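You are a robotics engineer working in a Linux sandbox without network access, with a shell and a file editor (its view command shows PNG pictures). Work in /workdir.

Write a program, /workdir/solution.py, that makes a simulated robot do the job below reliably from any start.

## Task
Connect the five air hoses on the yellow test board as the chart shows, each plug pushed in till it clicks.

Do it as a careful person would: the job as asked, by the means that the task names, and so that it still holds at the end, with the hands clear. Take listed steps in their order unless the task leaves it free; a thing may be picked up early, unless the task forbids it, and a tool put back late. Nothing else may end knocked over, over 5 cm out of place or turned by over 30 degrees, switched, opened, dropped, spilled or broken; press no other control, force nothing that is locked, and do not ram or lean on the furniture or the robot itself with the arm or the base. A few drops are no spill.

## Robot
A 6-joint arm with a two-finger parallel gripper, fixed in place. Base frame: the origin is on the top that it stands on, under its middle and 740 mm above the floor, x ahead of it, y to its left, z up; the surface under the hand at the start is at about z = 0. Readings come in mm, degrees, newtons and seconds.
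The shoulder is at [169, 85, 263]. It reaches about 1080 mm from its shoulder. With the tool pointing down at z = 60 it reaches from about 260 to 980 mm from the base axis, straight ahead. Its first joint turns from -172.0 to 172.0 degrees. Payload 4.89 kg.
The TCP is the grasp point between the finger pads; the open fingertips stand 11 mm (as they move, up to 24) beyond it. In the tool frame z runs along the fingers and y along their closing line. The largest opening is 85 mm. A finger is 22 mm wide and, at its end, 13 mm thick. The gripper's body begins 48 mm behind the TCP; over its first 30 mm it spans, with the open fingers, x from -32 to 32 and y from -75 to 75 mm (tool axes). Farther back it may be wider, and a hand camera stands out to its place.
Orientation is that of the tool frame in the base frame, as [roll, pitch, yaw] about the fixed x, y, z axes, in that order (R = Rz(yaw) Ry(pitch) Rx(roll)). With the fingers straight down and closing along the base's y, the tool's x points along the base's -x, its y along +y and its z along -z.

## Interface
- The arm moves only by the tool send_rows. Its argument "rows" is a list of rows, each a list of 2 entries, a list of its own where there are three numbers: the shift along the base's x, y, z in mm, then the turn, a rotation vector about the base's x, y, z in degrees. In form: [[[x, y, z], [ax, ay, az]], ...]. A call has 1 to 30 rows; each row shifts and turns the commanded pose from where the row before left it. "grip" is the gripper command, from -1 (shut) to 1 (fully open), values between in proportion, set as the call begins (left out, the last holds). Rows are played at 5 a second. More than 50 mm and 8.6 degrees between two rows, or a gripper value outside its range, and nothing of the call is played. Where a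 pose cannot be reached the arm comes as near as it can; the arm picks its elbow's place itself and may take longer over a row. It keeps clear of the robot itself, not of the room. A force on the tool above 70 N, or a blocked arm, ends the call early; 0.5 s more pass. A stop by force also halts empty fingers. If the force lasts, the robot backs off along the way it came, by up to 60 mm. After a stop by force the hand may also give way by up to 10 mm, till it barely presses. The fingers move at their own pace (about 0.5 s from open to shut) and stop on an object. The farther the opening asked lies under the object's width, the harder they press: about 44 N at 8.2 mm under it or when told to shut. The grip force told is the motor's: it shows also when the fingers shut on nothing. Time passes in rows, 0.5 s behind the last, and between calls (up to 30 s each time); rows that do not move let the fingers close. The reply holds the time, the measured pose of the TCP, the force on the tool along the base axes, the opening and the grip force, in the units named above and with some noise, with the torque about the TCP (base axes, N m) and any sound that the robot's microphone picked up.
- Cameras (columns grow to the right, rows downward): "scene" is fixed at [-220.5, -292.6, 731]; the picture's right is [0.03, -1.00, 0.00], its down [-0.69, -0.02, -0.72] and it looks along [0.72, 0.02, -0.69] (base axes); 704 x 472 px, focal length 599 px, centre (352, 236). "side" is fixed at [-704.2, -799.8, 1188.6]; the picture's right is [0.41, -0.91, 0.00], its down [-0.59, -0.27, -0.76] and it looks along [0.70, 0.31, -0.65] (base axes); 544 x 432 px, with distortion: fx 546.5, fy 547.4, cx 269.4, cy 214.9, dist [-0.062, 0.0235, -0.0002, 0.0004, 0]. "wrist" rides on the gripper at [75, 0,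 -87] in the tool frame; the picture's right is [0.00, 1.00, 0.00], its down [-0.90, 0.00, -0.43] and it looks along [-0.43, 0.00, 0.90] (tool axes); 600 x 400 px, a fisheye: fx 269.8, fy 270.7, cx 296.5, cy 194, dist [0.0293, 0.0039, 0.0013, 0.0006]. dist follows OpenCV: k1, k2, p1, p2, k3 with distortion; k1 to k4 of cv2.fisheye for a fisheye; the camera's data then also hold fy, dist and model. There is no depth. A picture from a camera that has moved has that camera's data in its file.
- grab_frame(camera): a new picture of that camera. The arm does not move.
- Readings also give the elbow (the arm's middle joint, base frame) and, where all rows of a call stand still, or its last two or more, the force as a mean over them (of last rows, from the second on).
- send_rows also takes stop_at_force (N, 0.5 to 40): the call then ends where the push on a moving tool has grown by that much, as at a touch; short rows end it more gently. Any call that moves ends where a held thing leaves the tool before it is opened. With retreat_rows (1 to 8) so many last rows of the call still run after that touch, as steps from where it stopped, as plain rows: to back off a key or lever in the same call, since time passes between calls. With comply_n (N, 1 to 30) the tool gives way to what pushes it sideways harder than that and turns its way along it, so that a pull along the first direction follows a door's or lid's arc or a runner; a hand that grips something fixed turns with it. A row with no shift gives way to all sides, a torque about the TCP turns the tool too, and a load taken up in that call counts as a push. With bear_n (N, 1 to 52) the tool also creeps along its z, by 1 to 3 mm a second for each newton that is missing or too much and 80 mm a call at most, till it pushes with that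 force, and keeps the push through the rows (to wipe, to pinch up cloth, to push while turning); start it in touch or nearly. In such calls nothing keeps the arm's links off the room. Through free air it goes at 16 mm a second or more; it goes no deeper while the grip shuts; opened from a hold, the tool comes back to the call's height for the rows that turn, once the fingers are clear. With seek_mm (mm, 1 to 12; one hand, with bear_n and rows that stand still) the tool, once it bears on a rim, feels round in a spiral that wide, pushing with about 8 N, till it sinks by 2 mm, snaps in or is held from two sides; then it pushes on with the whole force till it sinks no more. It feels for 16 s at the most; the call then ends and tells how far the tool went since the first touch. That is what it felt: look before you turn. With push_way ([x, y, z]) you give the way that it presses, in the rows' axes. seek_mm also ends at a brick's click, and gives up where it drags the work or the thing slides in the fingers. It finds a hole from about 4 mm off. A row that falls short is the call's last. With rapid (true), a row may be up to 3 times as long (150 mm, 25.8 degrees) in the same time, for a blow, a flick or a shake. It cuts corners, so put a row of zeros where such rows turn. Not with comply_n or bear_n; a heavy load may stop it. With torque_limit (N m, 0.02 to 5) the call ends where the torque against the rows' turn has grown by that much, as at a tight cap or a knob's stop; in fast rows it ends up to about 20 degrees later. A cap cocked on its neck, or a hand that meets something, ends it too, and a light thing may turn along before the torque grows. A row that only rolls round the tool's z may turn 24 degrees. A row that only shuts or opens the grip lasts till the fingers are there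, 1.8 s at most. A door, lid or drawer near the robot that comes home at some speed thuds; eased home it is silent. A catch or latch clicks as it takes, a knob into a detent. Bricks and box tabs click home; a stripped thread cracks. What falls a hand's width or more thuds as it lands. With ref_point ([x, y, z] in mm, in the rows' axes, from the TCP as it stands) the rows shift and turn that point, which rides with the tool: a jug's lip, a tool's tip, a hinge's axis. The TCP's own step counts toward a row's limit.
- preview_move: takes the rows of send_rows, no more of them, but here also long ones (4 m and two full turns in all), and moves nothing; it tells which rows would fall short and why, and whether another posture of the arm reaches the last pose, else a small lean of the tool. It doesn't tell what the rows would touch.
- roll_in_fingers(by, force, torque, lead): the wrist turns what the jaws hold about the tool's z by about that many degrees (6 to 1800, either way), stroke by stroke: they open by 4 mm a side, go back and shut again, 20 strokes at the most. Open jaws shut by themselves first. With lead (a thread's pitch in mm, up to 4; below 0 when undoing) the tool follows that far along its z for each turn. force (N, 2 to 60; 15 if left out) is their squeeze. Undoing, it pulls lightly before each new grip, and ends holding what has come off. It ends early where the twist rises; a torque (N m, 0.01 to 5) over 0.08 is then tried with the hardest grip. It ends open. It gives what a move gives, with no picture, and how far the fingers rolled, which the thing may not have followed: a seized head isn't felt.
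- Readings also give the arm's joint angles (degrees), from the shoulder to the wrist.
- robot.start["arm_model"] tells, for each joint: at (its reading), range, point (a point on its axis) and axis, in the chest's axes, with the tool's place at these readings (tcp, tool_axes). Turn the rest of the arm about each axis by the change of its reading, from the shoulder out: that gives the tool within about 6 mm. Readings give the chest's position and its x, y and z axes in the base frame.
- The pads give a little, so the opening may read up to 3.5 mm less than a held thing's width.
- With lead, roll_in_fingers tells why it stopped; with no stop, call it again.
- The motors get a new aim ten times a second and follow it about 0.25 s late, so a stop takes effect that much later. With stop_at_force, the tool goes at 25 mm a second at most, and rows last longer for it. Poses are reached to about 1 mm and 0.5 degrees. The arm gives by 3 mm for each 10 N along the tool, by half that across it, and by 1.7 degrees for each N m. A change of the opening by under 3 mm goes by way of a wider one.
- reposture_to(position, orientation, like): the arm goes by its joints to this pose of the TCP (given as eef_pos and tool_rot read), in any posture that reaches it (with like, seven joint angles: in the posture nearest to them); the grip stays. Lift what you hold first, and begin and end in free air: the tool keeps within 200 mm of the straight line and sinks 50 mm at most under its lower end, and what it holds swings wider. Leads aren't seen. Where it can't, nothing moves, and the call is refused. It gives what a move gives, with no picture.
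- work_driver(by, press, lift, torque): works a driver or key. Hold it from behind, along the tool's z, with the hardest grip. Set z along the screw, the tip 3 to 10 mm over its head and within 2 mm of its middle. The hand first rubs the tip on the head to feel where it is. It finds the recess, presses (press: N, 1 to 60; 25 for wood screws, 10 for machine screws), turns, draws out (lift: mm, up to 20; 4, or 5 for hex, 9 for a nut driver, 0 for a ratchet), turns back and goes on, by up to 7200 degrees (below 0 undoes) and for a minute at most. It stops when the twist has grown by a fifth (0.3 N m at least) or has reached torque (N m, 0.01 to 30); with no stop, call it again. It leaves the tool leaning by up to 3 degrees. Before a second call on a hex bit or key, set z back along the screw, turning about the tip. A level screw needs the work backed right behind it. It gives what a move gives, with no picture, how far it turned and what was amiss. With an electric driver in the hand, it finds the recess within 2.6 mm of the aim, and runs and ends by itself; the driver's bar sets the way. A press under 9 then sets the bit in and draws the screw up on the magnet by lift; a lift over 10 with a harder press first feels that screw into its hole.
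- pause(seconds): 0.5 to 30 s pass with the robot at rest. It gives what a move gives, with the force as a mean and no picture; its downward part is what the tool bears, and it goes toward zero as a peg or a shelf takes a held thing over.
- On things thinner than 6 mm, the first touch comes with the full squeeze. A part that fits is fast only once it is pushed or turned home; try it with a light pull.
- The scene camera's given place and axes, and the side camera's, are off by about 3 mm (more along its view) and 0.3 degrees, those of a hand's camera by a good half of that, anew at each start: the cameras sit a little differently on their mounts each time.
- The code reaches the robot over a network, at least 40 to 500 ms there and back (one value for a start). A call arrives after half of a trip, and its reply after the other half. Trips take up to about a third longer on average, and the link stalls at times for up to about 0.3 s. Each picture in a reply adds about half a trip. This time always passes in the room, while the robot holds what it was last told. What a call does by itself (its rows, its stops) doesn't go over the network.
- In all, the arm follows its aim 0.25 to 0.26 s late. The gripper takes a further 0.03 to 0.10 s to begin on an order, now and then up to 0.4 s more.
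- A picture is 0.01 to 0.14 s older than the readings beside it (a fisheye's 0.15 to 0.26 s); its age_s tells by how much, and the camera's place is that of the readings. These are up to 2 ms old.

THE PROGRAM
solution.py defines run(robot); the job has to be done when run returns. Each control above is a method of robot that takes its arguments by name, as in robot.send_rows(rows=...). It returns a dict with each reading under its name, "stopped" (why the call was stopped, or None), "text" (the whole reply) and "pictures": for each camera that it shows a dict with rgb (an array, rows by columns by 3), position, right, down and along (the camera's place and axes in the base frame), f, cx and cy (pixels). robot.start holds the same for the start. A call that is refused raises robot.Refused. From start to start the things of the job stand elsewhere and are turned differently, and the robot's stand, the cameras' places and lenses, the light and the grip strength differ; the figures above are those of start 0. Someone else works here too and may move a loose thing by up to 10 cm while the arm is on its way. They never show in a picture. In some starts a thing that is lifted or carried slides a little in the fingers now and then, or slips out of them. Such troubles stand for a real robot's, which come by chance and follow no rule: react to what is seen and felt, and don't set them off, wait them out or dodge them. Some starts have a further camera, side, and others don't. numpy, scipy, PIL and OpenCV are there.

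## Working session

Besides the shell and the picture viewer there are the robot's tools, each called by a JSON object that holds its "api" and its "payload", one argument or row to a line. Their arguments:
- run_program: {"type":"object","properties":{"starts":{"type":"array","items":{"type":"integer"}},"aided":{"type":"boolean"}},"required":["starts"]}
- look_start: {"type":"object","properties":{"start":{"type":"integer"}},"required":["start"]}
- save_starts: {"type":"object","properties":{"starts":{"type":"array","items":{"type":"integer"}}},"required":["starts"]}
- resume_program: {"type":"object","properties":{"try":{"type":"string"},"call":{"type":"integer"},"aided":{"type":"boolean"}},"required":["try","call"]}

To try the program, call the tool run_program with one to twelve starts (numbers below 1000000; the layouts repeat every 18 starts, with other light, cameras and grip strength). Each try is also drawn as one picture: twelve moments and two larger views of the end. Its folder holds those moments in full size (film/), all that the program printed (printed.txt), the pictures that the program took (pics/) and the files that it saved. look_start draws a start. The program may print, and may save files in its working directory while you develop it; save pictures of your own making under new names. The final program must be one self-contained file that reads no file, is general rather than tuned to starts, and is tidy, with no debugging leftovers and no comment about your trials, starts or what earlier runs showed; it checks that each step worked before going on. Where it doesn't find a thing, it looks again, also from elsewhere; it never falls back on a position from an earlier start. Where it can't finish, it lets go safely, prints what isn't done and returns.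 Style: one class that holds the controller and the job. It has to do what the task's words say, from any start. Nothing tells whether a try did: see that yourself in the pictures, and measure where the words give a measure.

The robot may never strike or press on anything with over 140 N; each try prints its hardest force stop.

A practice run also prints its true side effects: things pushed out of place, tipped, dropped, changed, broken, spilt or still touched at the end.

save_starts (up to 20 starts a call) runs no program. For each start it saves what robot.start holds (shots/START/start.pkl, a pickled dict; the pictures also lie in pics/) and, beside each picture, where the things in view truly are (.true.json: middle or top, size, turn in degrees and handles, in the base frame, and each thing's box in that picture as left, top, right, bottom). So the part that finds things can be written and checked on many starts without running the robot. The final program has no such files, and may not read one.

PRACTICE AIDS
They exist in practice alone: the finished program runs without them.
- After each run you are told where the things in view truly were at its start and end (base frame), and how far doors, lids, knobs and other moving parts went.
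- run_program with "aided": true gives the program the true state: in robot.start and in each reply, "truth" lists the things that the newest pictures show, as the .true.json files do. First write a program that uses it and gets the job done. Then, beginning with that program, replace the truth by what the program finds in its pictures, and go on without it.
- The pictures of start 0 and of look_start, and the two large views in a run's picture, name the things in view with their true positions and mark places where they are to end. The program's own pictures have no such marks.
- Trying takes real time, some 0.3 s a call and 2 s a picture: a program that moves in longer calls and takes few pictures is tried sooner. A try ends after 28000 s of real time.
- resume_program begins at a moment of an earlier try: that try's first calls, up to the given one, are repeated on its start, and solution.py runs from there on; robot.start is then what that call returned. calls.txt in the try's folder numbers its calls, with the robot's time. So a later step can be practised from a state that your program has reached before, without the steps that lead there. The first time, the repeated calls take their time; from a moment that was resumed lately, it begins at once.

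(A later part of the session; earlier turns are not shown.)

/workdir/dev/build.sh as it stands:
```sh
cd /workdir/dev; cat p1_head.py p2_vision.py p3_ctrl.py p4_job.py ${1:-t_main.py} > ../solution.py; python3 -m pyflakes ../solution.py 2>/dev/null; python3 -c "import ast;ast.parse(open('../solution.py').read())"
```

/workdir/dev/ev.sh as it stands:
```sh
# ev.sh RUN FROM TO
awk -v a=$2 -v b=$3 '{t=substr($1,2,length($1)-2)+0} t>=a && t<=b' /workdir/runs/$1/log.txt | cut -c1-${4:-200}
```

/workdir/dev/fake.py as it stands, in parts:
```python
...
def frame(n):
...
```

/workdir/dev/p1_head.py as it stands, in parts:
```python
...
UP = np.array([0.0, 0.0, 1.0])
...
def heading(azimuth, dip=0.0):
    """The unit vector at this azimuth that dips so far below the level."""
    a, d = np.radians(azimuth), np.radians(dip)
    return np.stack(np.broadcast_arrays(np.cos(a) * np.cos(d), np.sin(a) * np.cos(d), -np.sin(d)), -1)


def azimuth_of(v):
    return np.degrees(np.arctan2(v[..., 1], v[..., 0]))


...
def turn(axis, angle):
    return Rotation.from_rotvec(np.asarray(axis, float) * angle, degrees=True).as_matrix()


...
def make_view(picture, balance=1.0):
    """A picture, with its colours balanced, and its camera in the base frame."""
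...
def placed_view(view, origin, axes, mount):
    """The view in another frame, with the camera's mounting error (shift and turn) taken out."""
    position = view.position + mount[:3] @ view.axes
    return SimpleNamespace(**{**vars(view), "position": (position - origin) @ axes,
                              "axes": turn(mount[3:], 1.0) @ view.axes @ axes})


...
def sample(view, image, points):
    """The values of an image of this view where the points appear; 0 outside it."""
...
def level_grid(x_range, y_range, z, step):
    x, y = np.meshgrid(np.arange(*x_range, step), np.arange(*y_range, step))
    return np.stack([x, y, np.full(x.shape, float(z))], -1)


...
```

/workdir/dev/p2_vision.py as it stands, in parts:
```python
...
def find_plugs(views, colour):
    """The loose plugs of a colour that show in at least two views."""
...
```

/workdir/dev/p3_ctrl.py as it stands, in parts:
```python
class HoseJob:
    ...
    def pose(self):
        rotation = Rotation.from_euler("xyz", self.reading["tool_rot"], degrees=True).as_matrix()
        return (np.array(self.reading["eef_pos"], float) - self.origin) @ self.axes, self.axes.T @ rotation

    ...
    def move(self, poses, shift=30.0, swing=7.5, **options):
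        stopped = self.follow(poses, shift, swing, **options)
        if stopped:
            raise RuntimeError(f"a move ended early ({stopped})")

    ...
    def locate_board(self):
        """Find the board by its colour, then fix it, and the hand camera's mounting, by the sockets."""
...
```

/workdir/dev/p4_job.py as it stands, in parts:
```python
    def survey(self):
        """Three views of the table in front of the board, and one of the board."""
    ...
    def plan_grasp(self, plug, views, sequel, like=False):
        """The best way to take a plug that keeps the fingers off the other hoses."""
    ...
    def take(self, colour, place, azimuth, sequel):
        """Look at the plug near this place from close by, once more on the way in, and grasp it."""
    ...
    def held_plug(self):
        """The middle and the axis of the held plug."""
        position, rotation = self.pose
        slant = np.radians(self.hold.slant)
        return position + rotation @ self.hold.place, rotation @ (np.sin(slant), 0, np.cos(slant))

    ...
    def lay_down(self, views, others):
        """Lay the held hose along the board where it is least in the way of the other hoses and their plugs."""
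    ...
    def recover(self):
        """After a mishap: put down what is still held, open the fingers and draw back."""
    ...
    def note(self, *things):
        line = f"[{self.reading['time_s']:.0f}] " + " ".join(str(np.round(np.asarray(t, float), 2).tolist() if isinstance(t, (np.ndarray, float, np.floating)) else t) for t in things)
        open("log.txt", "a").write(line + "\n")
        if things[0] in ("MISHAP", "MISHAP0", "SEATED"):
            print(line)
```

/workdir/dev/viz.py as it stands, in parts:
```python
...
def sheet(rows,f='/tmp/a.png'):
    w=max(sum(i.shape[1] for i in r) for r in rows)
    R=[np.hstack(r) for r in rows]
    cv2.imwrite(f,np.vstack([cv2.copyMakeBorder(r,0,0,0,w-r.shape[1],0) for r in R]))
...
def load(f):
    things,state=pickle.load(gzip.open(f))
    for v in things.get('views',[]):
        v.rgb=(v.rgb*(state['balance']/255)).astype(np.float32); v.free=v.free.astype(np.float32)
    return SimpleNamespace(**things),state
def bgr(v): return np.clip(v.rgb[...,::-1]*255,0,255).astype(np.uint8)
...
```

{"api": "run_program", "payload": {
  "starts": [1],
  "aided": true
}}

```text
start 1: the program ran to its end; ended at 766 s after 372 calls; force stops 0; side effects: yellow hose a is still touched; picture: runs/015_start1/film.png
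truly, at the start (base frame, mm): green air hose middle [436.0, -244.0, 4.0]; green hose plug middle [245.0, -237.0, 7.0], turned -179.0 degrees; green hose plug middle [627.0, -252.0, 7.0], turned 175.0 degrees; orange air hose middle [557.0, -361.0, 4.0]; orange hose plug middle [366.0, -364.0, 7.0], turned 175.0 degrees; orange hose plug middle [748.0, -355.0, 7.0], turned -178.0 degrees; yellow air hose middle [471.0, -287.0, 4.0]; yellow hose plug middle [280.0, -289.0, 7.0], turned 174.0 degrees; yellow hose plug middle [662.0, -285.0, 7.0], turned 176.0 degrees; red air hose middle [505.0, -222.0, 4.0]; red hose plug middle [317.0, -187.0, 7.0], turned 170.0 degrees; red hose plug middle [695.0, -232.0, 7.0], turned 176.0 degrees; blue air hose middle [424.0, -328.0, 4.0]; blue hose plug middle [237.0, -360.0, 7.0], turned -149.0 degrees; blue hose plug middle [615.0, -324.0, 7.0], turned 152.0 degrees; air plan chart middle [431.0, 107.0, 133.0], turned 10.0 degrees
truly, at the end (base frame, mm): green air hose middle [436.0, -244.0, 4.0]; green hose plug middle [245.0, -237.0, 7.0], turned 11.0 degrees; green hose plug middle [627.0, -252.0, 7.0], turned 175.0 degrees; orange air hose middle [557.0, -361.0, 4.0]; orange hose plug middle [366.0, -364.0, 7.0], turned 175.0 degrees; orange hose plug middle [748.0, -355.0, 7.0], turned -178.0 degrees; yellow air hose middle [351.0, -150.0, 117.0]; yellow hose plug middle [478.0, -127.0, 91.0], turned 180.0 degrees; yellow hose plug middle [206.0, -185.0, 16.0], turned -158.0 degrees; red air hose middle [505.0, -222.0, 4.0]; red hose plug middle [317.0, -187.0, 7.0], turned 170.0 degrees; red hose plug middle [695.0, -232.0, 7.0], turned 176.0 degrees; blue air hose middle [424.0, -328.0, 4.0]; blue hose plug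 middle [237.0, -360.0, 7.0], turned -151.0 degrees; blue hose plug middle [615.0, -324.0, 7.0], turned 154.0 degrees; air plan chart middle [459.0, 103.0, 133.0], turned 10.0 degrees
```

```bash
cd /workdir/runs; sed -n '/CASE/,$p' 015_start1/log.txt | grep -v " plug \|touch" | cut -c1-150 | sed 's/ it sank and bears again, or is held from two sides//'; grep touch 015_start1/log.txt | awk '{printf "%s:%s ", $3, $5}'
```

```text
[78] CASE 0 0 [-5.22, -0.0, 20.98] 41.9
[99]   e -0.16 expected 0.0
[103]   push True [3.5, -0.05, -0.24]
[111]   seek stopped in row 5:; the commanded pose is now the measured one [11.08, 0.85, -1.17] [-0
[113]   bear [11.06, 1.12, -1.15] [-3.7, 1.1, 15.6] ['snap']
[113]   truth [0.2, -1.37, 8.7] 3
[121]   pull [12.0, 0.0, 0.0] [3.9, 2.9, 6.7] []
[123]   pull [12.03, 0.02, 0.1] [4.4, 2.4, 3.1] []
[125]   pull [12.03, 0.02, 0.1] [4.9, 3.0, 3.1] []
[126]   pull [12.03, 0.02, 0.1] [2.6, 0.3, 0.4] []
[128]   pull [12.03, 0.02, 0.1] [3.6, 1.4, 1.0] []
[130]   pull [12.06, -0.06, 0.07] [3.2, 2.1, -2.7] []
[131]   pull [12.01, -0.02, 0.07] [3.6, 1.0, -4.8] []
[133]   pull [11.74, -0.1, 0.06] [5.0, 0.8, -9.3] []
[135]   pull [11.74, -0.1, 0.06] [4.4, 0.8, -7.7] []
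[136]   pull [10.4, 0.04, 0.1] [6.6, 2.8, -9.0] []
[138]   pull [10.4, 0.04, 0.1] [6.1, 1.9, -9.2] []
[140]   pull [10.07, 0.12, 0.07] [4.5, 0.6, -8.6] []
[141]   pull [9.87, 0.12, 0.07] [3.9, 0.8, -9.8] []
[143]   pull [8.47, -0.08, 0.26] [4.1, 1.2, -8.4] []
[145] CASE 0 0 [-4.78, -0.55, 19.41] 42.0
[165]   e -0.57 expected 0.0
[169]   push True [4.53, 0.46, 0.23]
[173]   seek stopped in row 5:; the commanded pose is now the measured one [12.08, 1.22, 0.09] [-0.
[174]   bear [12.1, 1.41, 0.12] [-4.0, 1.4, 16.5] ['snap']
[174]   truth [1.2, -0.37, 8.7] 4
[183]   pull [12.0, 0.0, -0.0] [1.9, -2.7, 1.9] []
[184]   pull [12.03, 0.02, -0.0] [1.9, -1.8, 0.4] []
[186]   pull [11.97, 0.08, -0.09] [3.1, -3.0, -3.2] []
[188]   pull [11.97, 0.08, -0.09] [3.6, -3.8, -3.2] []
[189]   pull [12.0, 0.0, -0.09] [3.9, -2.3, -6.4] []
[191]   pull [11.73, -0.08, 0.0] [3.5, -3.5, -8.8] []
[193]   pull [11.73, -0.08, 0.0] [4.4, -1.8, -10.1] []
[194]   pull [10.53, 0.02, -0.13] [4.1, -0.4, -8.8] []
[196]   pull [10.36, 0.03, 0.01] [5.3, -2.4, -9.5] []
[198]   pull [9.33, -0.08, 0.1] [4.6, -3.3, -8.3] []
[199]   pull [9.06, -0.17, 0.1] [4.2, -3.6, -8.7] []
[201]   pull [9.06, -0.17, 0.1] [4.0, -3.5, -9.0] []
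[203]   pull [5.9, -0.0, 0.11] [3.4, -2.1, -3.7] []
[204]   pull [5.9, -0.0, 0.11] [3.1, -2.5, -4.3] []
[206] CASE 8 0 [-6.94, -0.29, 17.53] 42.0
[226]   e 2.51 expected 2.78
[230]   push True [2.32, -2.87, -0.05]
[238]   seek stopped in row 5:; the commanded pose is now the measured one [10.93, -0.64, 0.13] [-0
[240]   bear [11.06, -0.44, 0.13] [-2.1, 0.9, 15.5] ['snap']
[240]   truth [-0.8, -0.37, 8.7] 2
[272] CASE -8 0 [-6.67, -0.22, 16.57] 42.0
[292]   e -3.36 expected -2.78
[296]   push True [-0.54, 3.98, -0.19]
[305]   seek stopped in row 5:; the commanded pose is now the measured one [6.18, 3.75, -1.05] [0.6
[306]   wiggle 1 [6.43, 3.91, -1.14] [-0.3, 1.0, 14.6] []
[308]   wiggle 1 [6.55, 3.64, -1.05] [6.0, 0.7, 15.4] []
[310]   wiggle 1 [6.95, 2.67, -0.57] [6.2, 2.8, 14.0] []
[311]   wiggle -1 [7.39, 2.55, -0.57] [3.8, 3.3, 15.9] []
[313]   wiggle -1 [9.3, 2.52, -0.67] [-2.2, 0.7, 14.4] []
[315]   wiggle -1 [9.57, 2.61, -0.76] [-5.8, 2.1, 13.3] []
[316]   wiggle -1 [9.88, 2.68, -0.83] [-8.6, 1.6, 18.0] []
[318]   wiggle -1 [10.12, 2.76, -0.87] [-13.5, -0.89, 15.8] ['snap']
[320]   bear [10.12, 2.76, -0.87] [-13.2, -0.99, 15.3] ['snap']
[320]   truth [2.2, -0.37, 9.7] 7
[352] CASE 14 0 [-8.21, 0.07, 20.8] 42.0
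[372]   e 4.62 expected 4.84
[376]   push True [2.07, -5.27, -0.46]
[386]   seek stopped in row 5:; the commanded pose is now the measured one [11.75, -0.07, -0.13] [0
[388]   bear [11.96, 0.19, -0.23] [-2.9, 1.3, 16.1] ['snap']
[388]   truth [0.2, -0.37, 8.7] 1
[420] CASE 0 4.5 [-4.48, -0.32, 19.15] 42.0
[440]   e 4.29 expected 4.5
[444]   push True [4.0, -4.27, 0.11]
[448]   seek stopped in row 5:; the commanded pose is now the measured one [11.01, -3.32, -0.03] [-
[450]   bear [10.98, -3.13, -0.13] [-3.8, 1.1, 16.4] ['snap']
[450]   truth [1.2, -0.37, 8.7] 4
[482] CASE 0 -4.5 [-4.56, -0.15, 19.83] 42.0
[502]   e -4.54 expected -4.5
[506]   push True [3.05, 4.7, -0.03]
[512]   seek stopped in row 5:; the commanded pose is now the measured one [11.75, 5.11, -0.28] [-0
[513]   bear [11.91, 5.29, -0.32] [-2.8, 1.3, 17.1] ['snap']
[513]   truth [1.2, -0.37, 8.7] 2
[545] CASE 18 3 [-5.41, -0.26, 19.41] 42.0
[560]   e -0.62 expected 9.18
[564]   push False [4.77, 1.4, -0.97]
[576]   seek stopped in row 5:; the commanded pose is now the measured one [12.81, 10.34, -0.65] [-
[578]   wiggle 1 [13.51, 10.44, -0.77] [0.8, -0.7, 13.1] []
[579]   wiggle -1 [13.8, 10.63, -0.71] [-2.5, 0.0, 15.5] []
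[581]   wiggle -1 [14.24, 11.08, -0.76] [-3.7, -0.2, 14.7] []
[583]   wiggle -1 [15.44, 12.27, -0.88] [-3.4, -0.6, 13.8] []
[584]   bear [16.8, 13.13, -0.96] [-1.3, 1.1, 13.5] []
[584]   truth [17.2, -0.37, 4.7] 10
[586] CASE -12 0 [-7.29, -0.26, 21.58] 42.0
[608]   e -3.26 expected -4.16
[611]   push True [2.99, 3.66, -0.13]
[621]   seek stopped in row 5:; the commanded pose is now the measured one [6.66, 5.49, 0.87] [0.4,
[622]   wiggle 1 [6.28, 5.84, 0.99] [3.3, 0.1, 17.0] []
[624]   wiggle 1 [6.26, 5.75, 1.02] [5.8, 0.5, 15.6] []
[626]   wiggle 1 [6.3, 5.66, 0.9] [8.3, 2.5, 15.8] []
[628]   wiggle -1 [6.36, 5.76, 0.92] [7.4, 1.2, 16.6] []
[629]   wiggle -1 [6.38, 5.84, 0.99] [3.8, 0.3, 16.1] []
[631]   wiggle -1 [6.32, 6.02, 0.99] [-0.8, 0.5, 17.1] []
[632]   wiggle -1 [6.48, 6.11, 1.06] [-3.8, -2.2, 17.5] []
[634]   wiggle -1 [6.45, 6.21, 1.03] [-6.5, 0.2, 15.6] []
[636]   bear [6.45, 6.21, 1.03] [-6.3, -0.2, 15.9] []
[636]   truth [9.2, 0.63, 14.7] 29
[638] CASE 5 0 [-7.1, -0.26, 21.8] 42.0
[659]   e 2.29 expected 1.74
[663]   push False [5.11, -2.31, -0.12]
[667]   seek stopped in row 5:; the commanded pose is now the measured one [13.88, -2.53, 0.04] [0.
[668]   bear [13.91, -2.34, 0.04] [-4.7, 1.6, 16.7] ['snap']
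[668]   truth [1.2, -0.37, 8.7] 4
[700] CASE 0 0 [-5.13, -0.18, 18.3] 42.0
[720]   e 0.35 expected 0.0
[724]   push True [2.4, -0.63, -0.24]
[732]   seek stopped in row 5:; the commanded pose is now the measured one [10.74, 0.35, 0.63] [0.0
[734]   bear [11.47, 0.76, 0.31] [-1.9, 1.3, 15.9] ['snap']
[734]   truth [0.2, -0.37, 8.7] 2
[742]   pull [11.93, 0.02, 0.03] [3.5, -6.0, -0.4] []
[744]   pull [11.93, 0.02, 0.03] [3.1, -6.6, 0.6] []
[745]   pull [11.96, -0.07, 0.03] [3.1, -6.7, -2.5] []
[747]   pull [11.91, -0.13, 0.03] [4.4, -7.1, -6.7] []
[749]   pull [11.91, -0.13, 0.03] [3.8, -6.1, -6.5] []
[750]   pull [11.44, -0.12, 0.33] [4.9, -6.8, -8.6] []
[752]   pull [11.44, -0.12, 0.33] [3.9, -6.9, -8.9] []
[754]   pull [10.74, -0.12, 0.13] [4.5, -7.2, -9.3] []
[755]   pull [10.34, -0.12, 0.13] [5.0, -6.9, -9.5] []
[757]   pull [9.94, -0.01, 0.06] [4.2, -3.7, -9.1] []
[759]   pull [9.91, -0.03, 0.06] [4.0, -4.0, -9.5] []
[760]   pull [6.23, -0.19, 0.4] [1.7, -6.6, -4.5] []
[762]   pull [6.23, -0.19, 0.4] [1.7, -7.6, -4.2] []
[764]   pull [6.23, -0.19, 0.4] [2.0, -7.2, -3.7] []
1:11.21 -1:-10.89 1:11.57 -1:-10.43 1:8.64 -1:-13.66 1:14.41 -1:-7.69 1:6.58 -1:-15.82 1:6.55 -1:-15.14 1:15.44 -1:-6.36 1:21.87 -1:-20.63 1:13.76 -1:-7.24 1:8.11 -1:-12.69 1:10.85 -1:-11.55 
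```

```bash
cd /workdir; sh dev/ev.sh 014_start3 428 580 190; ls runs/014_start3/pics | grep scene | tr '\n' ' '; ls runs/014_start3/*.pkl | tr '\n' ' ' | sed 's/runs.014_start3.//g'
```

```text
[430] push True -0.67 [0.4, 0.24] [-1.3, 0.7, 0.4] []
[435] seek  it sank and bears again, or is h 11.18 [0.42, 1.55] ['snap']
[442] landed [1.68, 10.62, 18.0] 336.0 262.01
[451]  plug [197.7, -106.4, 18.2] [319.0, 47.0, -30.0] [0.18, 0.2, 0.1] 0.58 1.0 true off [-0.8, 0.6, 0.6, 1.6, 4.1]
[451] grasp 10.79 {'blue': 2}
[458] hold 19.1 37.2 [-4.72, 0.0, 21.94] 48.92
[458] steer 24.9 [304, 293, 281, 270, 268, 266, 275, 273, 280] 12.9
[471]  plug [-235.0, 56.5, 99.6] [-80.0, 90.0, 0.0] [19.1] -1.14 0.86 true off [-1.3, 0.2, -0.2, -3.5, 2.4]
[474] push True 0.52 [0.87, -0.32] [2.3, 1.0, 0.6] []
[479] seek  it sank and bears again, or is h 10.56 [1.1, -2.24] ['snap']
[492] grasps blue[-85, -193, 7]=2 red[281, -74, 7]=51b blue[281, -93, 7]=55r red[-98, -57, 7]=inf
[492] CHOSE blue aside []
[504]  plug [-84.5, -193.1, 7.9] [192.0, -1.0, 4.0] [0.12, 0.1, 0.09] 0.17 1.0 true off [-0.5, -1.4, -0.5, -0.2, -1.4]
[504] grasp 2.04 {}
[510] hold 14.0 36.7 [-4.58, 0.0, 21.79] 41.7
[510] lane 0.0 [95.0, -197.0, 4.0] 180
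[510] steer 11.39 [195, 195, 195, 195, 195, 195, 195, 195, 195, 195, 180, 180, 180, 180, 180, 180, 180, 180] 17.7
[543] grasps red[281, -75, 7]=9 red[-98, -57, 7]=inf
[543] CHOSE red  []
[563]  plug [279.9, -74.6, 8.3] [357.0, -2.0, -4.0] [0.11, 0.12, 0.1] 0.61 1.0 true off [-0.2, 0.7, -1.0, -0.1, -1.6]
[563] grasp 8.87 {}
[569] hold 14.0 36.6 [-4.38, -0.0, 22.13] 56.1
[569] landing 16.62 LIFT UP 305.0 15.75
[569] steer 49.74 [15, 15, 15, 15, 30, 45, 60, 75, 90, 105, 120, 135, 140, 140, 155, 170, 185, 200, 215, 230] 17.4
[577] MISHAP a move ended early (stopped in row 3: the held thing left the tool; the commanded pose is now the measured one)
000_scene.json 000_scene.png 045_scene.json 045_scene.png 079_scene.json 079_scene.png 106_scene.json 106_scene.png 123_scene.json 123_scene.png 128_scene.json 128_scene.png 158_scene.json 158_scene.png 197_scene.json 197_scene.png 222_scene.json 222_scene.png 251_scene.json 251_scene.png 274_scene.json 274_scene.png 298_scene.json 298_scene.png 326_scene.json 326_scene.png 353_scene.json 353_scene.png 382_scene.json 382_scene.png 391_scene.json 391_scene.png k0035_survey.pkl k0050_take.pkl k0076_hold.pkl k0101_take.pkl k0120_hold.pkl k0140_survey.pkl k0155_take.pkl k0182_hold.pkl k0198_hold.pkl k0247_survey.pkl k0260_take.pkl k0286_hold.pkl k0303_hold.pkl k0335_take.pkl k0354_hold.pkl k0376_survey.pkl k0396_take.pkl k0426_hold.pkl k0451_take.pkl k0471_hold.pkl k0492_survey.pkl k0504_take.pkl k0543_survey.pkl k0563_take.pkl k0596_survey.pkl k0616_take.pkl k0645_hold.pkl k0671_survey.pkl k0703_hold.pkl k0730_take.pkl k0749_hold.pkl k0774_survey.pkl 
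```

```bash
cd /workdir; cat dev/viz.py dev/mont.py; ls runs/014_start3/film; sed -n '215,255p' runs/014_start3/calls.txt | cut -c1-150
```

```text
import sys; sys.path.insert(0,'/workdir')
from solution import *
def crop(view,p,size=26,out=300,colour=None):
    """zoomed picture, colour map, with model outline"""
    scale=np.linalg.norm(p.centre-view.position)/view.focal[0]
    c=project(view,p.centre); r=size/scale
    g=np.stack(np.meshgrid(np.linspace(-r,r,out),np.linspace(-r,r,out)),-1)+c
    gf=g.astype(np.float32)
    im=np.clip(cv2.remap(view.rgb,gf,None,cv2.INTER_CUBIC)[...,::-1]*255,0,255).astype(np.uint8)
    m=cv2.remap(colour_map(view,p.colour),gf,None,cv2.INTER_NEAREST)
    mm=cv2.cvtColor((m*200).astype(np.uint8),cv2.COLOR_GRAY2BGR)
    b,s,me=plug_gaps(view,pixel_rays(view,g.reshape(-1,2)),np.r_[p.centre,p.angles])
    for a,col in ((b,(255,0,255)),(s,(255,255,0))):
        cs=cv2.findContours((a.reshape(out,out)<0).astype(np.uint8),cv2.RETR_LIST,cv2.CHAIN_APPROX_NONE)[0]
        cv2.drawContours(im,cs,-1,col,1); cv2.drawContours(mm,cs,-1,col,1)
    return im,mm
def sheet(rows,f='/tmp/a.png'):
    w=max(sum(i.shape[1] for i in r) for r in rows)
    R=[np.hstack(r) for r in rows]
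    cv2.imwrite(f,np.vstack([cv2.copyMakeBorder(r,0,0,0,w-r.shape[1],0) for r in R]))
import pickle,gzip,glob
def load(f):
    things,state=pickle.load(gzip.open(f))
    for v in things.get('views',[]):
        v.rgb=(v.rgb*(state['balance']/255)).astype(np.float32); v.free=v.free.astype(np.float32)
    return SimpleNamespace(**things),state
def bgr(v): return np.clip(v.rgb[...,::-1]*255,0,255).astype(np.uint8)
def job(state,n):
    st=pickle.load(open(f'/workdir/shots/{n%18}/start.pkl','rb'))
    j=HoseJob(SimpleNamespace(start=st)); vars(j).update(state); return j
np.set_printoptions(precision=2,suppress=True,linewidth=200)
import sys,cv2,numpy as np
# usage: mont.py cols scale crop(x0,y0,x1,y1|-) files...
cols=int(sys.argv[1]); sc=float(sys.argv[2]); crop=sys.argv[3]; ims=[]
for f in sys.argv[4:]:
    im=cv2.imread(f)
    if crop!='-':
        x0,y0,x1,y1=map(int,crop.split(',')); im=im[y0:y1,x0:x1]
    im=cv2.resize(im,None,fx=sc,fy=sc,interpolation=cv2.INTER_CUBIC if sc>1 else cv2.INTER_AREA)
    cv2.putText(im,f.split('/')[-1][:-4],(3,14),0,0.5,(255,255,255),3); cv2.putText(im,f.split('/')[-1][:-4],(3,14),0,0.5,(0,0,0),1); ims.append(im)
h=max(i.shape[0] for i in ims); w=max(i.shape[1] for i in ims)
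ims=[cv2.copyMakeBorder(i,0,h-i.shape[0],0,w-i.shape[1],0) for i in ims]
while len(ims)%cols: ims.append(np.zeros_like(ims[0]))
cv2.imwrite('/tmp/a.png',np.vstack([np.hstack(ims[i:i+cols]) for i in range(0,len(ims),cols)]))
00_0s.png
01_44s.png
02_84s.png
03_138s.png
04_193s.png
05_257s.png
06_338s.png
07_449s.png
08_560s.png
09_645s.png
10_745s.png
11_778s.png
215 484.9 s send_rows
216 485.0 s grab_frame
217 487.2 s send_rows
218 487.4 s grab_frame
219 489.2 s send_rows
220 489.4 s grab_frame
221 491.8 s send_rows
222 492.0 s grab_frame
223 497.7 s send_rows
224 497.8 s grab_frame
225 500.5 s send_rows
226 500.7 s grab_frame
227 503.9 s send_rows
228 504.0 s grab_frame
229 506.6 s send_rows
230 508.9 s send_rows
231 510.5 s send_rows
232 514.1 s send_rows
233 520.8 s send_rows
234 527.5 s send_rows
235 529.4 s send_rows
236 529.5 s grab_frame
237 531.1 s send_rows
238 533.0 s send_rows
239 536.3 s send_rows
240 536.5 s grab_frame
241 538.7 s send_rows
242 538.9 s grab_frame
243 540.7 s send_rows
244 540.9 s grab_frame
245 543.3 s send_rows
246 543.5 s grab_frame
247 548.5 s send_rows
248 548.6 s grab_frame
249 555.6 s send_rows
250 559.5 s send_rows
251 559.7 s grab_frame
252 562.8 s send_rows
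253 563.0 s grab_frame
254 565.4 s send_rows
255 567.7 s send_rows
```

```bash
cd /workdir; python3 dev/mont.py 3 0.8 - runs/014_start3/film/07_449s.png runs/014_start3/pics/251_scene.png runs/014_start3/pics/274_scene.png; ls runs/014_start3/pics | sed -n '150,230p' | grep png | tr '\n' ' '; cp /tmp/a.png /tmp/b.png; cd dev; python3 -c "
from viz import *
t,s=load('../runs/014_start3/k0543_survey.pkl'); print(s['table_edge'])
sheet([[bgr(v) for v in t.views[:2]],[bgr(v) for v in t.views[2:]]])
"
```

```text
274_scene.png 278_wrist.png 280_wrist.png 282_wrist.png 284_wrist.png 286_wrist.png 290_wrist.png 292_wrist.png 298_scene.png 303_wrist.png 305_wrist.png 307_wrist.png 309_wrist.png 311_wrist.png 315_wrist.png 317_wrist.png 326_scene.png 327_wrist.png 334_wrist.png 336_wrist.png 338_wrist.png 340_wrist.png 342_wrist.png 353_scene.png 354_wrist.png 362_wrist.png 364_wrist.png 366_wrist.png 368_wrist.png 376_wrist.png 382_scene.png 384_wrist.png 386_wrist.png 388_wrist.png 390_wrist.png 391_scene.png -312.0
```

View /tmp/b.png

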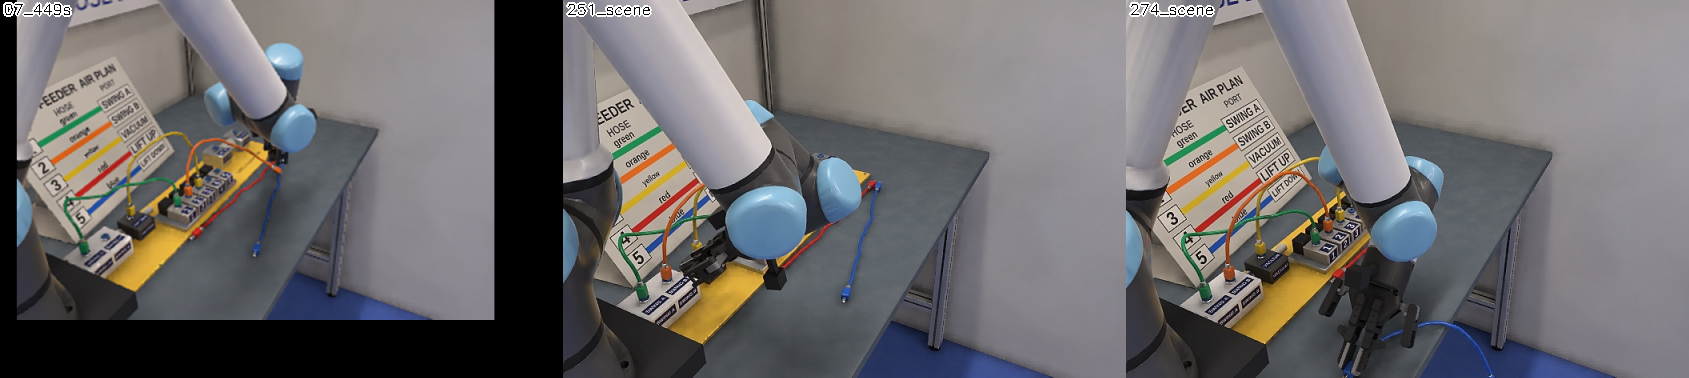

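```bash
cd /workdir; python3 dev/mont.py 1 2.2 150,250,560,472 runs/014_start3/pics/274_scene.png; cd dev; python3 -c "
from viz import *
import json
t,s=load('../runs/014_start3/k0504_take.pkl'); print(s['origin'],azimuth_of(s['axes'][:,0]))
for x in s['truth']:
  if x['name']=='blue air hose': print(((np.array(x['corners'])-s['origin'])@s['axes']).round())
print(open('../runs/014_start3/pics/274_scene.json').read()[:600])
"; ls ../runs/014_start3/pics/274*
```

```text
[ 29.89 479.81  -0.42] 89.97390320602322
[[ -68. -188.    7.]
 [ 263.  -94.    7.]
 [ 263.  -94.    7.]
 [ -68. -188.    7.]]
{"position": [532.3, -210.1, 605.6], "right": [0.8909, 0.4541, 0.0], "down": [0.2255, -0.4423, -0.8681], "along": [-0.3942, 0.7734, -0.4965], "f": 648.4, "cx": 352.0, "cy": 236.0, "age_s": 0.029}
../runs/014_start3/pics/274_scene.json
../runs/014_start3/pics/274_scene.png
```

View /tmp/a.png

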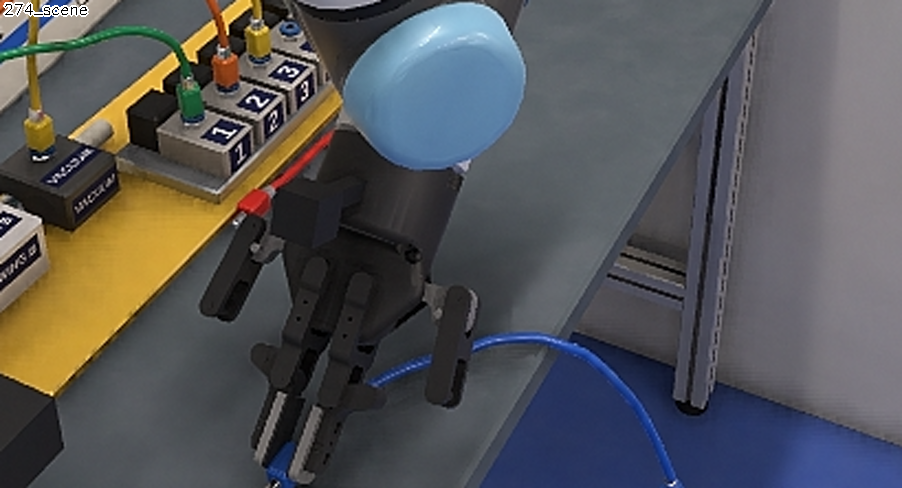

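```bash
cd /workdir/dev; cat > t_exp.py <<'EOF'


class Exp(HoseJob):
    def far(self):
        truth = self.robot.grab_frame(camera="scene").get("truth")
        centre, axis = self.held_plug()
        T = [(np.array(t["centre"]) - self.origin) @ self.axes for t in truth if t["name"] == self.hold.colour + " hose plug"]
        T = [q for q in T if np.linalg.norm(q - centre) > 40]
        az = azimuth_of(self.pose[1][:, 0])
        self.note("  far", centre.round(), round(az), [np.array([(q - centre) @ heading(az), (q - centre) @ heading(az + 90), q[2]]).round().tolist() for q in T], [q.round().tolist() for q in T])

    def carry(self, way):
        self.move(way[:1], 10.0, settle=0)
        for a, b in ((1, 5), (5, 6), (6, 13), (13, 14), (14, 15), (15, 17), (17, 99)):
            self.move(way[a:b], 18.0, 6.0, settle=0)
            self.far()

    def work(self):
        self.locate_board()
        for colour in ("blue", "blue", "blue", "orange", "green", "red"):
            views = self.survey()
            plugs = find_plugs(views, colour)
            grasps = sorted((self.plan_grasp(plug, views, {}) for plug in plugs), key=lambda grasp: grasp.cost)
            if not grasps or grasps[0].cost > 40:
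                self.note("skip", colour)
                continue
            plug = grasps[0].plug
            self.note("CHOSE", colour)
            try:
                self.take(colour, plug.centre, plug.angles[0], {})
                twins = [other.centre for other in plugs if other is not plug]
                self.hold.far_end = twins[0] if len(twins) == 1 else plug.centre - 360 * heading(plug.angles[0])
                self.lay_down(views, [])
            except RuntimeError as e:
                self.note("MISHAP", e)
                self.recover()


def run(robot):
    Exp(robot).work()
EOF
sh build.sh t_exp.py
```

```text
(no output)
```

{"api": "run_program", "payload": {
  "starts": [3],
  "aided": true
}}

```text
start 3: the program ran to its end; ended at 351 s after 212 calls; force stops 0; side effects: orange hose a on the floor; orange hose b on the floor; picture: runs/016_start3/film.png
truly, at the start (base frame, mm): green air hose middle [130.0, 473.0, 5.0]; green hose plug middle [144.0, 283.0, 7.0], turned -96.0 degrees; green hose plug middle [105.0, 662.0, 14.0], turned -64.0 degrees; orange air hose middle [277.0, 543.0, 4.0]; orange hose plug middle [278.0, 351.0, 7.0], turned -96.0 degrees; orange hose plug middle [275.0, 733.0, 7.0], turned -94.0 degrees; yellow air hose middle [188.0, 523.0, 7.0]; yellow hose plug middle [187.0, 333.0, 7.0], turned -74.0 degrees; yellow hose plug middle [215.0, 712.0, 7.0], turned 79.0 degrees; red air hose middle [96.0, 571.0, 4.0]; red hose plug middle [85.0, 380.0, 7.0], turned -73.0 degrees; red hose plug middle [104.0, 762.0, 7.0], turned -112.0 degrees; blue air hose middle [187.0, 577.0, 4.0]; blue hose plug middle [221.0, 389.0, 7.0], turned -77.0 degrees; blue hose plug middle [135.0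, 760.0, 7.0], turned -81.0 degrees; air plan chart middle [-242.0, 438.0, 133.0], turned 98.0 degrees
truly, at the end (base frame, mm): green air hose middle [122.0, 393.0, 5.0]; green hose plug middle [126.0, 202.0, 7.0], turned 91.0 degrees; green hose plug middle [123.0, 584.0, 7.0], turned -88.0 degrees; orange air hose middle [527.0, 693.0, -733.0]; orange hose plug middle [433.0, 526.0, -733.0], turned -25.0 degrees; orange hose plug middle [637.0, 848.0, -732.0], turned 132.0 degrees; yellow air hose middle [160.0, 562.0, 4.0]; yellow hose plug middle [176.0, 372.0, 7.0], turned -92.0 degrees; yellow hose plug middle [133.0, 750.0, 7.0], turned -82.0 degrees; red air hose middle [96.0, 571.0, 4.0]; red hose plug middle [85.0, 380.0, 7.0], turned -77.0 degrees; red hose plug middle [104.0, 762.0, 7.0], turned -98.0 degrees; blue air hose middle [213.0, 393.0, 7.0]; blue hose plug middle [189.0, 582.0, 7.0], turned -84.0 degrees; blue hose plug middle [232.0, 205.0, 9.0], turned -92.0 degrees; air plan chart middle [-242.0, 438.0, 133.0], turned 98.0 degrees
[348] MISHAP the fingers did not get the red plug
```

```bash
cd /workdir/runs; grep -E "CHOSE|far|lane|MISHAP|skip|hold" 016_start3/log.txt | cut -c1-150 | sed 's/\.0//g'
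```

```text
[35] CHOSE blue
[53] hold 13.9 36.9 [-5.72, -0, 21.2] 41.6
[53] lane 0 [95, -201, 4] 180
[62]   far [89, -120, 293] 180 [[-150, -8, 29]] [[238, -112, 29]]
[64]   far [120, -106, 347] -180 [[-185, -16, 105]] [[304, -90, 105]]
[67]   far [-66, -201, 344] -180 [[-160, 9, 90]] [[93, -209, 90]]
[69]   far [-65, -200, 300] 180 [[-144, 2, 40]] [[79, -203, 40]]
[71]   far [-64, -204, 247] 180 [[-171, -5, 21]] [[106, -200, 21]]
[74]   far [-214, -200, 133] -180 [[-344, -11, 10]] [[130, -187, 10]]
[76]   far [-276, -201, 21] -180 [[-379, -10, 7]] [[102, -190, 7]]
[90] CHOSE blue
[114] hold 14.2 36.5 [-5.6, -0, 22.56] 42
[114] lane 0 [95, -201, 4] 180
[122]   far [-71, -202, 292] 0 [[-184, -44, 33]] [[-254, -247, 33]]
[123]   far [-99, -203, 344] 0 [[-138, 33, 77]] [[-238, -170, 77]]
[130]   far [-45, -121, 346] 150 [[-135, -5, 72]] [[74, -184, 72]]
[132]   far [-60, -159, 301] 165 [[-135, -17, 26]] [[75, -178, 26]]
[133]   far [-63, -201, 244] -180 [[-150, -21, 19]] [[86, -180, 19]]
[136]   far [-216, -201, 134] 180 [[-345, -38, 10]] [[129, -164, 10]]
[139]   far [-277, -200, 20] -180 [[-376, -32, 7]] [[99, -166, 7]]
[153] CHOSE blue
[172] hold 13.9 36.7 [-1.22, 0, 20.43] 41.82
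[172] lane 0 [95, -201, 4] 180
[180]   far [-94, -172, 295] -180 [[-137, -19, 21]] [[42, -153, 21]]
[182]   far [-62, -167, 344] -180 [[-138, -19, 78]] [[76, -148, 78]]
[184]   far [-66, -201, 345] -180 [[-140, -21, 79]] [[74, -180, 79]]
[186]   far [-64, -202, 301] 180 [[-136, -17, 32]] [[72, -185, 32]]
[187]   far [-66, -199, 245] 179 [[-150, -19, 19]] [[84, -181, 19]]
[190]   far [-215, -202, 134] -180 [[-343, -43, 10]] [[127, -157, 10]]
[193]   far [-274, -203, 19] 180 [[-376, -44, 7]] [[101, -159, 7]]
[207] CHOSE orange
[231] hold 14.3 37.4 [-5.29, -0, 20.52] 42
[231] lane 0 [395, -201, 4] 180
[239]   far [63, -161, 293] 15 [[-167, -2, 34]] [[-98, -207, 34]]
[241]   far [10, -155, 345] 30 [[-182, -9, 102]] [[-142, -254, 102]]
[247]   far [241, -160, 346] 165 [[-155, -9, 89]] [[392, -193, 89]]
[249]   far [233, -202, 298] -180 [[-138, -3, 36]] [[371, -198, 36]]
[250]   far [236, -200, 245] 180 [[-207, -12, 21]] [[443, -189, 21]]
[253]   far [84, -202, 134] 180 [[-124, 101, -145]] [[208, -304, -145]]
[256]   far [27, -201, 20] -180 [[-230, 133, -165]] [[257, -334, -165]]
[270] CHOSE green
[289] hold 14.2 36.4 [-2.77, 0, 24.1] 41.9
[289] lane 0 [95, -96, 4] 180
[297]   far [-12, -81, 293] -180 [[-143, 14, 23]] [[130, -95, 23]]
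[299]   far [20, -79, 345] -180 [[-189, 1, 103]] [[209, -79, 103]]
[302]   far [-65, -95, 345] 180 [[-168, 1, 91]] [[103, -97, 91]]
[303]   far [-65, -97, 299] -180 [[-149, -0, 39]] [[84, -97, 39]]
[305]   far [-65, -96, 247] -180 [[-211, -7, 21]] [[145, -89, 21]]
[308]   far [-215, -96, 134] 180 [[-346, -5, 10]] [[131, -92, 10]]
[310]   far [-275, -96, 19] -180 [[-379, -2, 7]] [[104, -93, 7]]
[324] CHOSE red
[348] MISHAP the fingers did not get the red plug
```

```bash
cd /workdir/dev; cat fake.py fakeall.sh; ls ../runs
```

```text
"""kinematic stand-in: python3 fake.py seed layouts..."""
import sys,json,time,os
from viz import *
import solution as S
LAY={}
def truth(n):
    T={}
    for cam in ('side','scene','wrist'):
        f=f'../shots/{n}/pics/000_{cam}.true.json'
        if os.path.exists(f):
            t=json.load(open(f)); t=t if isinstance(t,list) else t.get('things',t)
            for x in t: T[(x['name'],tuple(x['centre']))]=x
    return list(T.values())
def frame(n):
    f=f'/tmp/frame{n}.pkl'
    if not os.path.exists(f):
        st=pickle.load(open(f'../shots/{n}/start.pkl','rb'))
        V=[make_view(p) for k,p in st['pictures'].items() if k!='wrist']
        sc,mid,yaw=find_yellow_board(V,[])
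        yaw=90.0 if abs(yaw-90)<30 else 0.0
        best=max((match_sockets(v,mid,yaw) for v in V),key=lambda b:b[0])
        o=best[1] if abs(wrap(best[2]-yaw))<5 else mid-turn(UP,yaw)@(0,28,0)
        pickle.dump((o,yaw),open(f,'wb'))
    return pickle.load(open(f,'rb'))
class Fake(HoseJob):
    def __init__(s,n,seed,verbose):
        st=pickle.load(open(f'../shots/{n}/start.pkl','rb')); s.rng=np.random.default_rng(seed*100+n); s.verbose=verbose
        super().__init__(SimpleNamespace(start=st,Refused=KeyError)); s.reading=dict(st); s.truth=None; s.n=n
        s.origin,yaw=frame(n); s.axes=turn(UP,yaw); s.board_found=True; s.table_edge=-300.; s.opening=26.; s.worst=99; s.lines=[]
        s.P={}
        for c in PLAN:
            q=[(np.array(x['centre'])-s.origin)@s.axes for x in truth(n) if x['name']==c+' hose plug']
            q=[p for p in q if p[2]>0 and p[1]<-50] if seed==0 else []
            if len(q)<2:
                m=np.array([s.rng.uniform(-80,100),s.rng.uniform(-220,-120),7]); h=heading(s.rng.uniform(-12,12)); q=[m+190*h,m-190*h]
            s.P[c]=[s.mk(c,np.r_[q[i][:2],7],azimuth_of(q[i]-q[1-i])+s.rng.normal()*12,0) for i in (0,1)]
        S.find_plugs=lambda views,c:list(s.P[c]); S.fit_plug=lambda views,c,centre,a=None:min(s.P[c],key=lambda p:np.linalg.norm(p.centre-centre))
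        S.length_on_board=lambda *a:0; S.touched_volume=lambda v,c,ce,p:np.zeros(len(p)); S.presence=lambda v,c,p:np.zeros(p.shape[:-1])
    def mk(s,c,p,az,dip): return SimpleNamespace(colour=c,centre=p,angles=np.array([az,dip,0.]),axis=heading(az,dip),sound=True)
    def send(s,rows,**o):
        r=s.reading; p=np.array(r['eef_pos'],float); R=Rotation.from_euler('xyz',r['tool_rot'],degrees=True); PP=[];RR=[]
        for a,b in rows:
            assert np.linalg.norm(a)<=50 and np.linalg.norm(b)<=8.6,(a,b)
            p=p+a; R=Rotation.from_rotvec(b,degrees=True)*R; PP.append((p-s.origin)@s.axes); RR.append(s.axes.T@R.as_matrix())
        room=s.clearances(np.array(PP),np.array(RR),s.opening)
        J=np.vstack([np.delete(r['joint angles'],2),room.joints])
        if room.spare.min()<0 or room.body.min()<2 or np.abs(np.diff(J,axis=0)).max()>25: s.note('MISHAP','BAD',room.spare.min(),room.body.min(),np.abs(np.diff(J,axis=0)).max())
        if room.brush.max()>35: s.note('brush',room.brush.max())
        s.worst=min(s.worst,room.body.min())
        r.update(eef_pos=p,tool_rot=R.as_euler('xyz',degrees=True),time_s=r['time_s']+.2*len(rows)+.7); r['joint angles']=np.insert(room.joints[-1],2,0)
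        if 'grip' in o: r['opening']=14. if o['grip']<-.99 else (o['grip']+1)*42.5
        if 'stop_at_force' in o and s.hold and o['stop_at_force']<5: s.heard+=' snap'
    def locate_board(s):
        p,r=s.pose; s.move([(np.r_[p[:2],340],r)])
    def look(s): return SimpleNamespace(free=None,position=s.pose[0]+s.pose[1]@(75,0,-87))
    def film(s): pass
    def keep(s,*a,**k): pass
    def tell(s,p): pass
    def check_hold(s): pass
    def inspect(s):
        S.sample=lambda *a:0; HoseJob.inspect(s); S.sample=sample
    def expect_free_end(s,c,sock,b):
        super().expect_free_end(c,sock,b)
        if sock not in s.seated:
            b+=s.rng.normal()*10; s.P[c]=[s.mk(c,SOCKETS[sock]*(1,1,0)+s.rng.uniform(250,295)*heading(b)+17*UP,b+s.rng.normal()*15,s.rng.uniform(34,45))]
    def release(s):
        if s.hold and s.held_plug()[0][2]<30:
            c,a=s.held_plug(); col=s.hold.colour; c[2]=7
            s.P[col]=[s.mk(col,c,azimuth_of(a),0),s.mk(col,c-377*unit(a*(1,1,0)),azimuth_of(-a),0)]
        super().release()
    def find_free_end(s,c,sock):
        b=s.landings[c]
        s.look_at(landing_spot(sock,b),[back*heading(b)+h*UP for h in (320,370) for back in (0,-60,-120)],b+np.array([0,20,-20,45,-45,90,-90]))
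        return s.P[c][0].centre,s.P[c][0].angles[0]
    def note(s,*t):
        line=f"{s.n}[{s.reading['time_s']:.0f}] "+" ".join(str(np.round(np.asarray(x,float),1).tolist() if isinstance(x,(np.ndarray,float,np.floating)) else x) for x in t)
        s.lines.append(line)
        if t[0]=='landing': s.lc=getattr(s,'lc',[])+[f'{t[2][-3:]}:{t[1]:.0f}']
        if t[0]=='SEATED': line+=' '+' '.join(s.lc)
        if s.verbose or t[0] in ('MISHAP','MISHAP0','SEATED','steer fails at','brush'): print(line[:200])
if __name__=='__main__':
    seed=int(sys.argv[1]); L=[int(a) for a in sys.argv[2:]]
    for n in L:
        t=time.time(); j=Fake(n,seed,len(L)==1); j.work()
export OMP_NUM_THREADS=1 OPENBLAS_NUM_THREADS=1; sh build.sh
(python3 fake.py $1 0 1 2 3 4 5 6 7 8 > /tmp/f1 2>&1 &  python3 fake.py $1 9 10 11 12 13 14 15 16 17 > /tmp/f2 2>&1; wait); cat /tmp/f1 /tmp/f2
002_start9
003_start1
004_start1
005_start1
006_start1
007_start1
008_start1
009_start0
009_start2
009_start4
010_start1
010_start10
010_start3
011_start1
011_start10
011_start3
012_start1
013_start3
014_start1
014_start10
014_start3
015_start1
016_start3
```

```bash
cd /workdir/dev; cat > o11.py <<'EOF'
from fake import *
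rows=[];row=[]
for n in (0,2,3,4,9,10,13,16):
    st=pickle.load(open(f'../shots/{n}/start.pkl','rb')); o,yaw=frame(n)
    k='side' if 'side' in st['pictures'] else 'scene'
    v=placed_view(make_view(st['pictures'][k]),o,turn(UP,yaw),np.zeros(6))
    g=level_grid((-900,900),(-450,450),0,4)
    im=np.clip(sample(v,v.rgb,g)[::-1,:,::-1]*255,0,255).astype(np.uint8).copy()
    for x in range(-800,900,100):
        cv2.line(im,((x+900)//4,195),((x+900)//4,205),(0,0,255),1)
    cv2.line(im,(225,185),(225,215),(0,255,255),1)
    cv2.putText(im,f'{n} {k}',(3,14),0,.5,(255,255,255),1)
    row.append(im)
    if len(row)==3: rows.append(row); row=[]
rows.append(row)
sheet(rows)
EOF
sh build.sh; python3 o11.py
```

```text
(no output)
```

View /tmp/a.png

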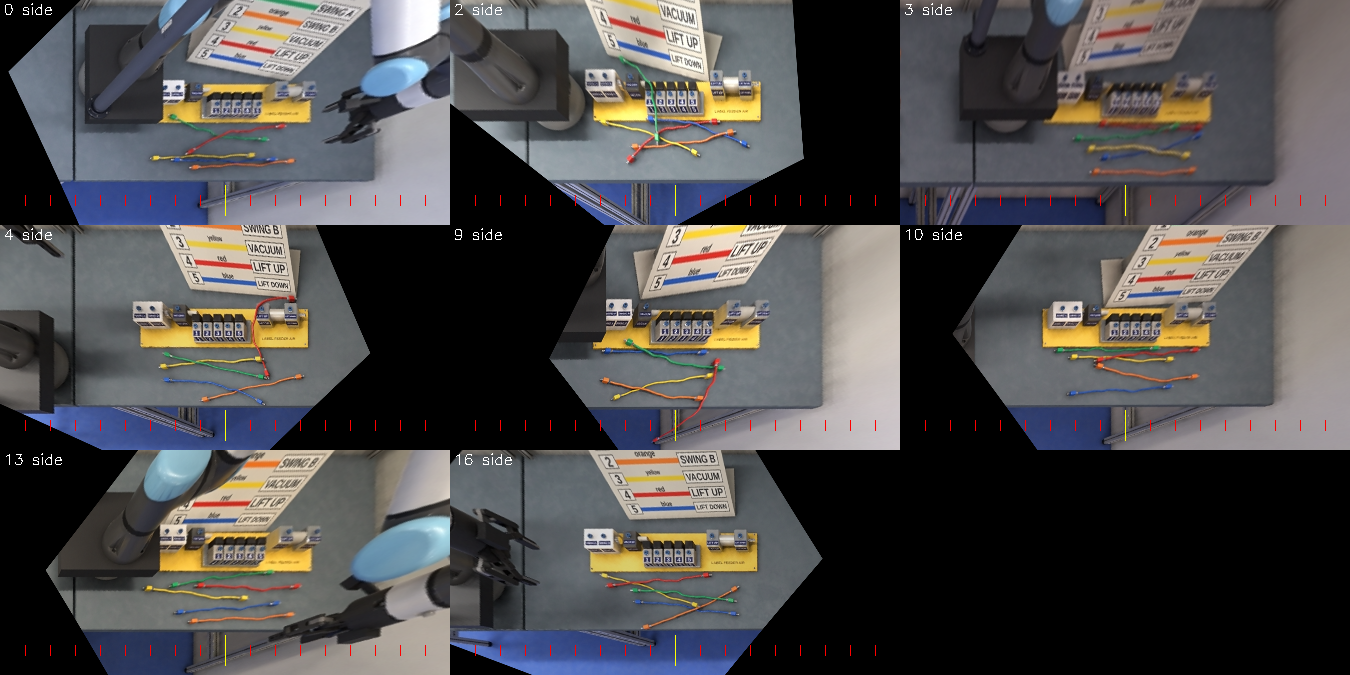

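```bash
cd /workdir; ls runs/016_start3/pics/*scene.png | sed -n '23,29p' | tr '\n' ' '; python3 dev/mont.py 2 1.5 150,60,600,400 $(ls runs/016_start3/pics/*scene.png | sed -n '27,30p')
```

```text
runs/016_start3/pics/135_scene.png runs/016_start3/pics/137_scene.png runs/016_start3/pics/138_scene.png runs/016_start3/pics/164_scene.png runs/016_start3/pics/166_scene.png runs/016_start3/pics/168_scene.png runs/016_start3/pics/170_scene.png 
```

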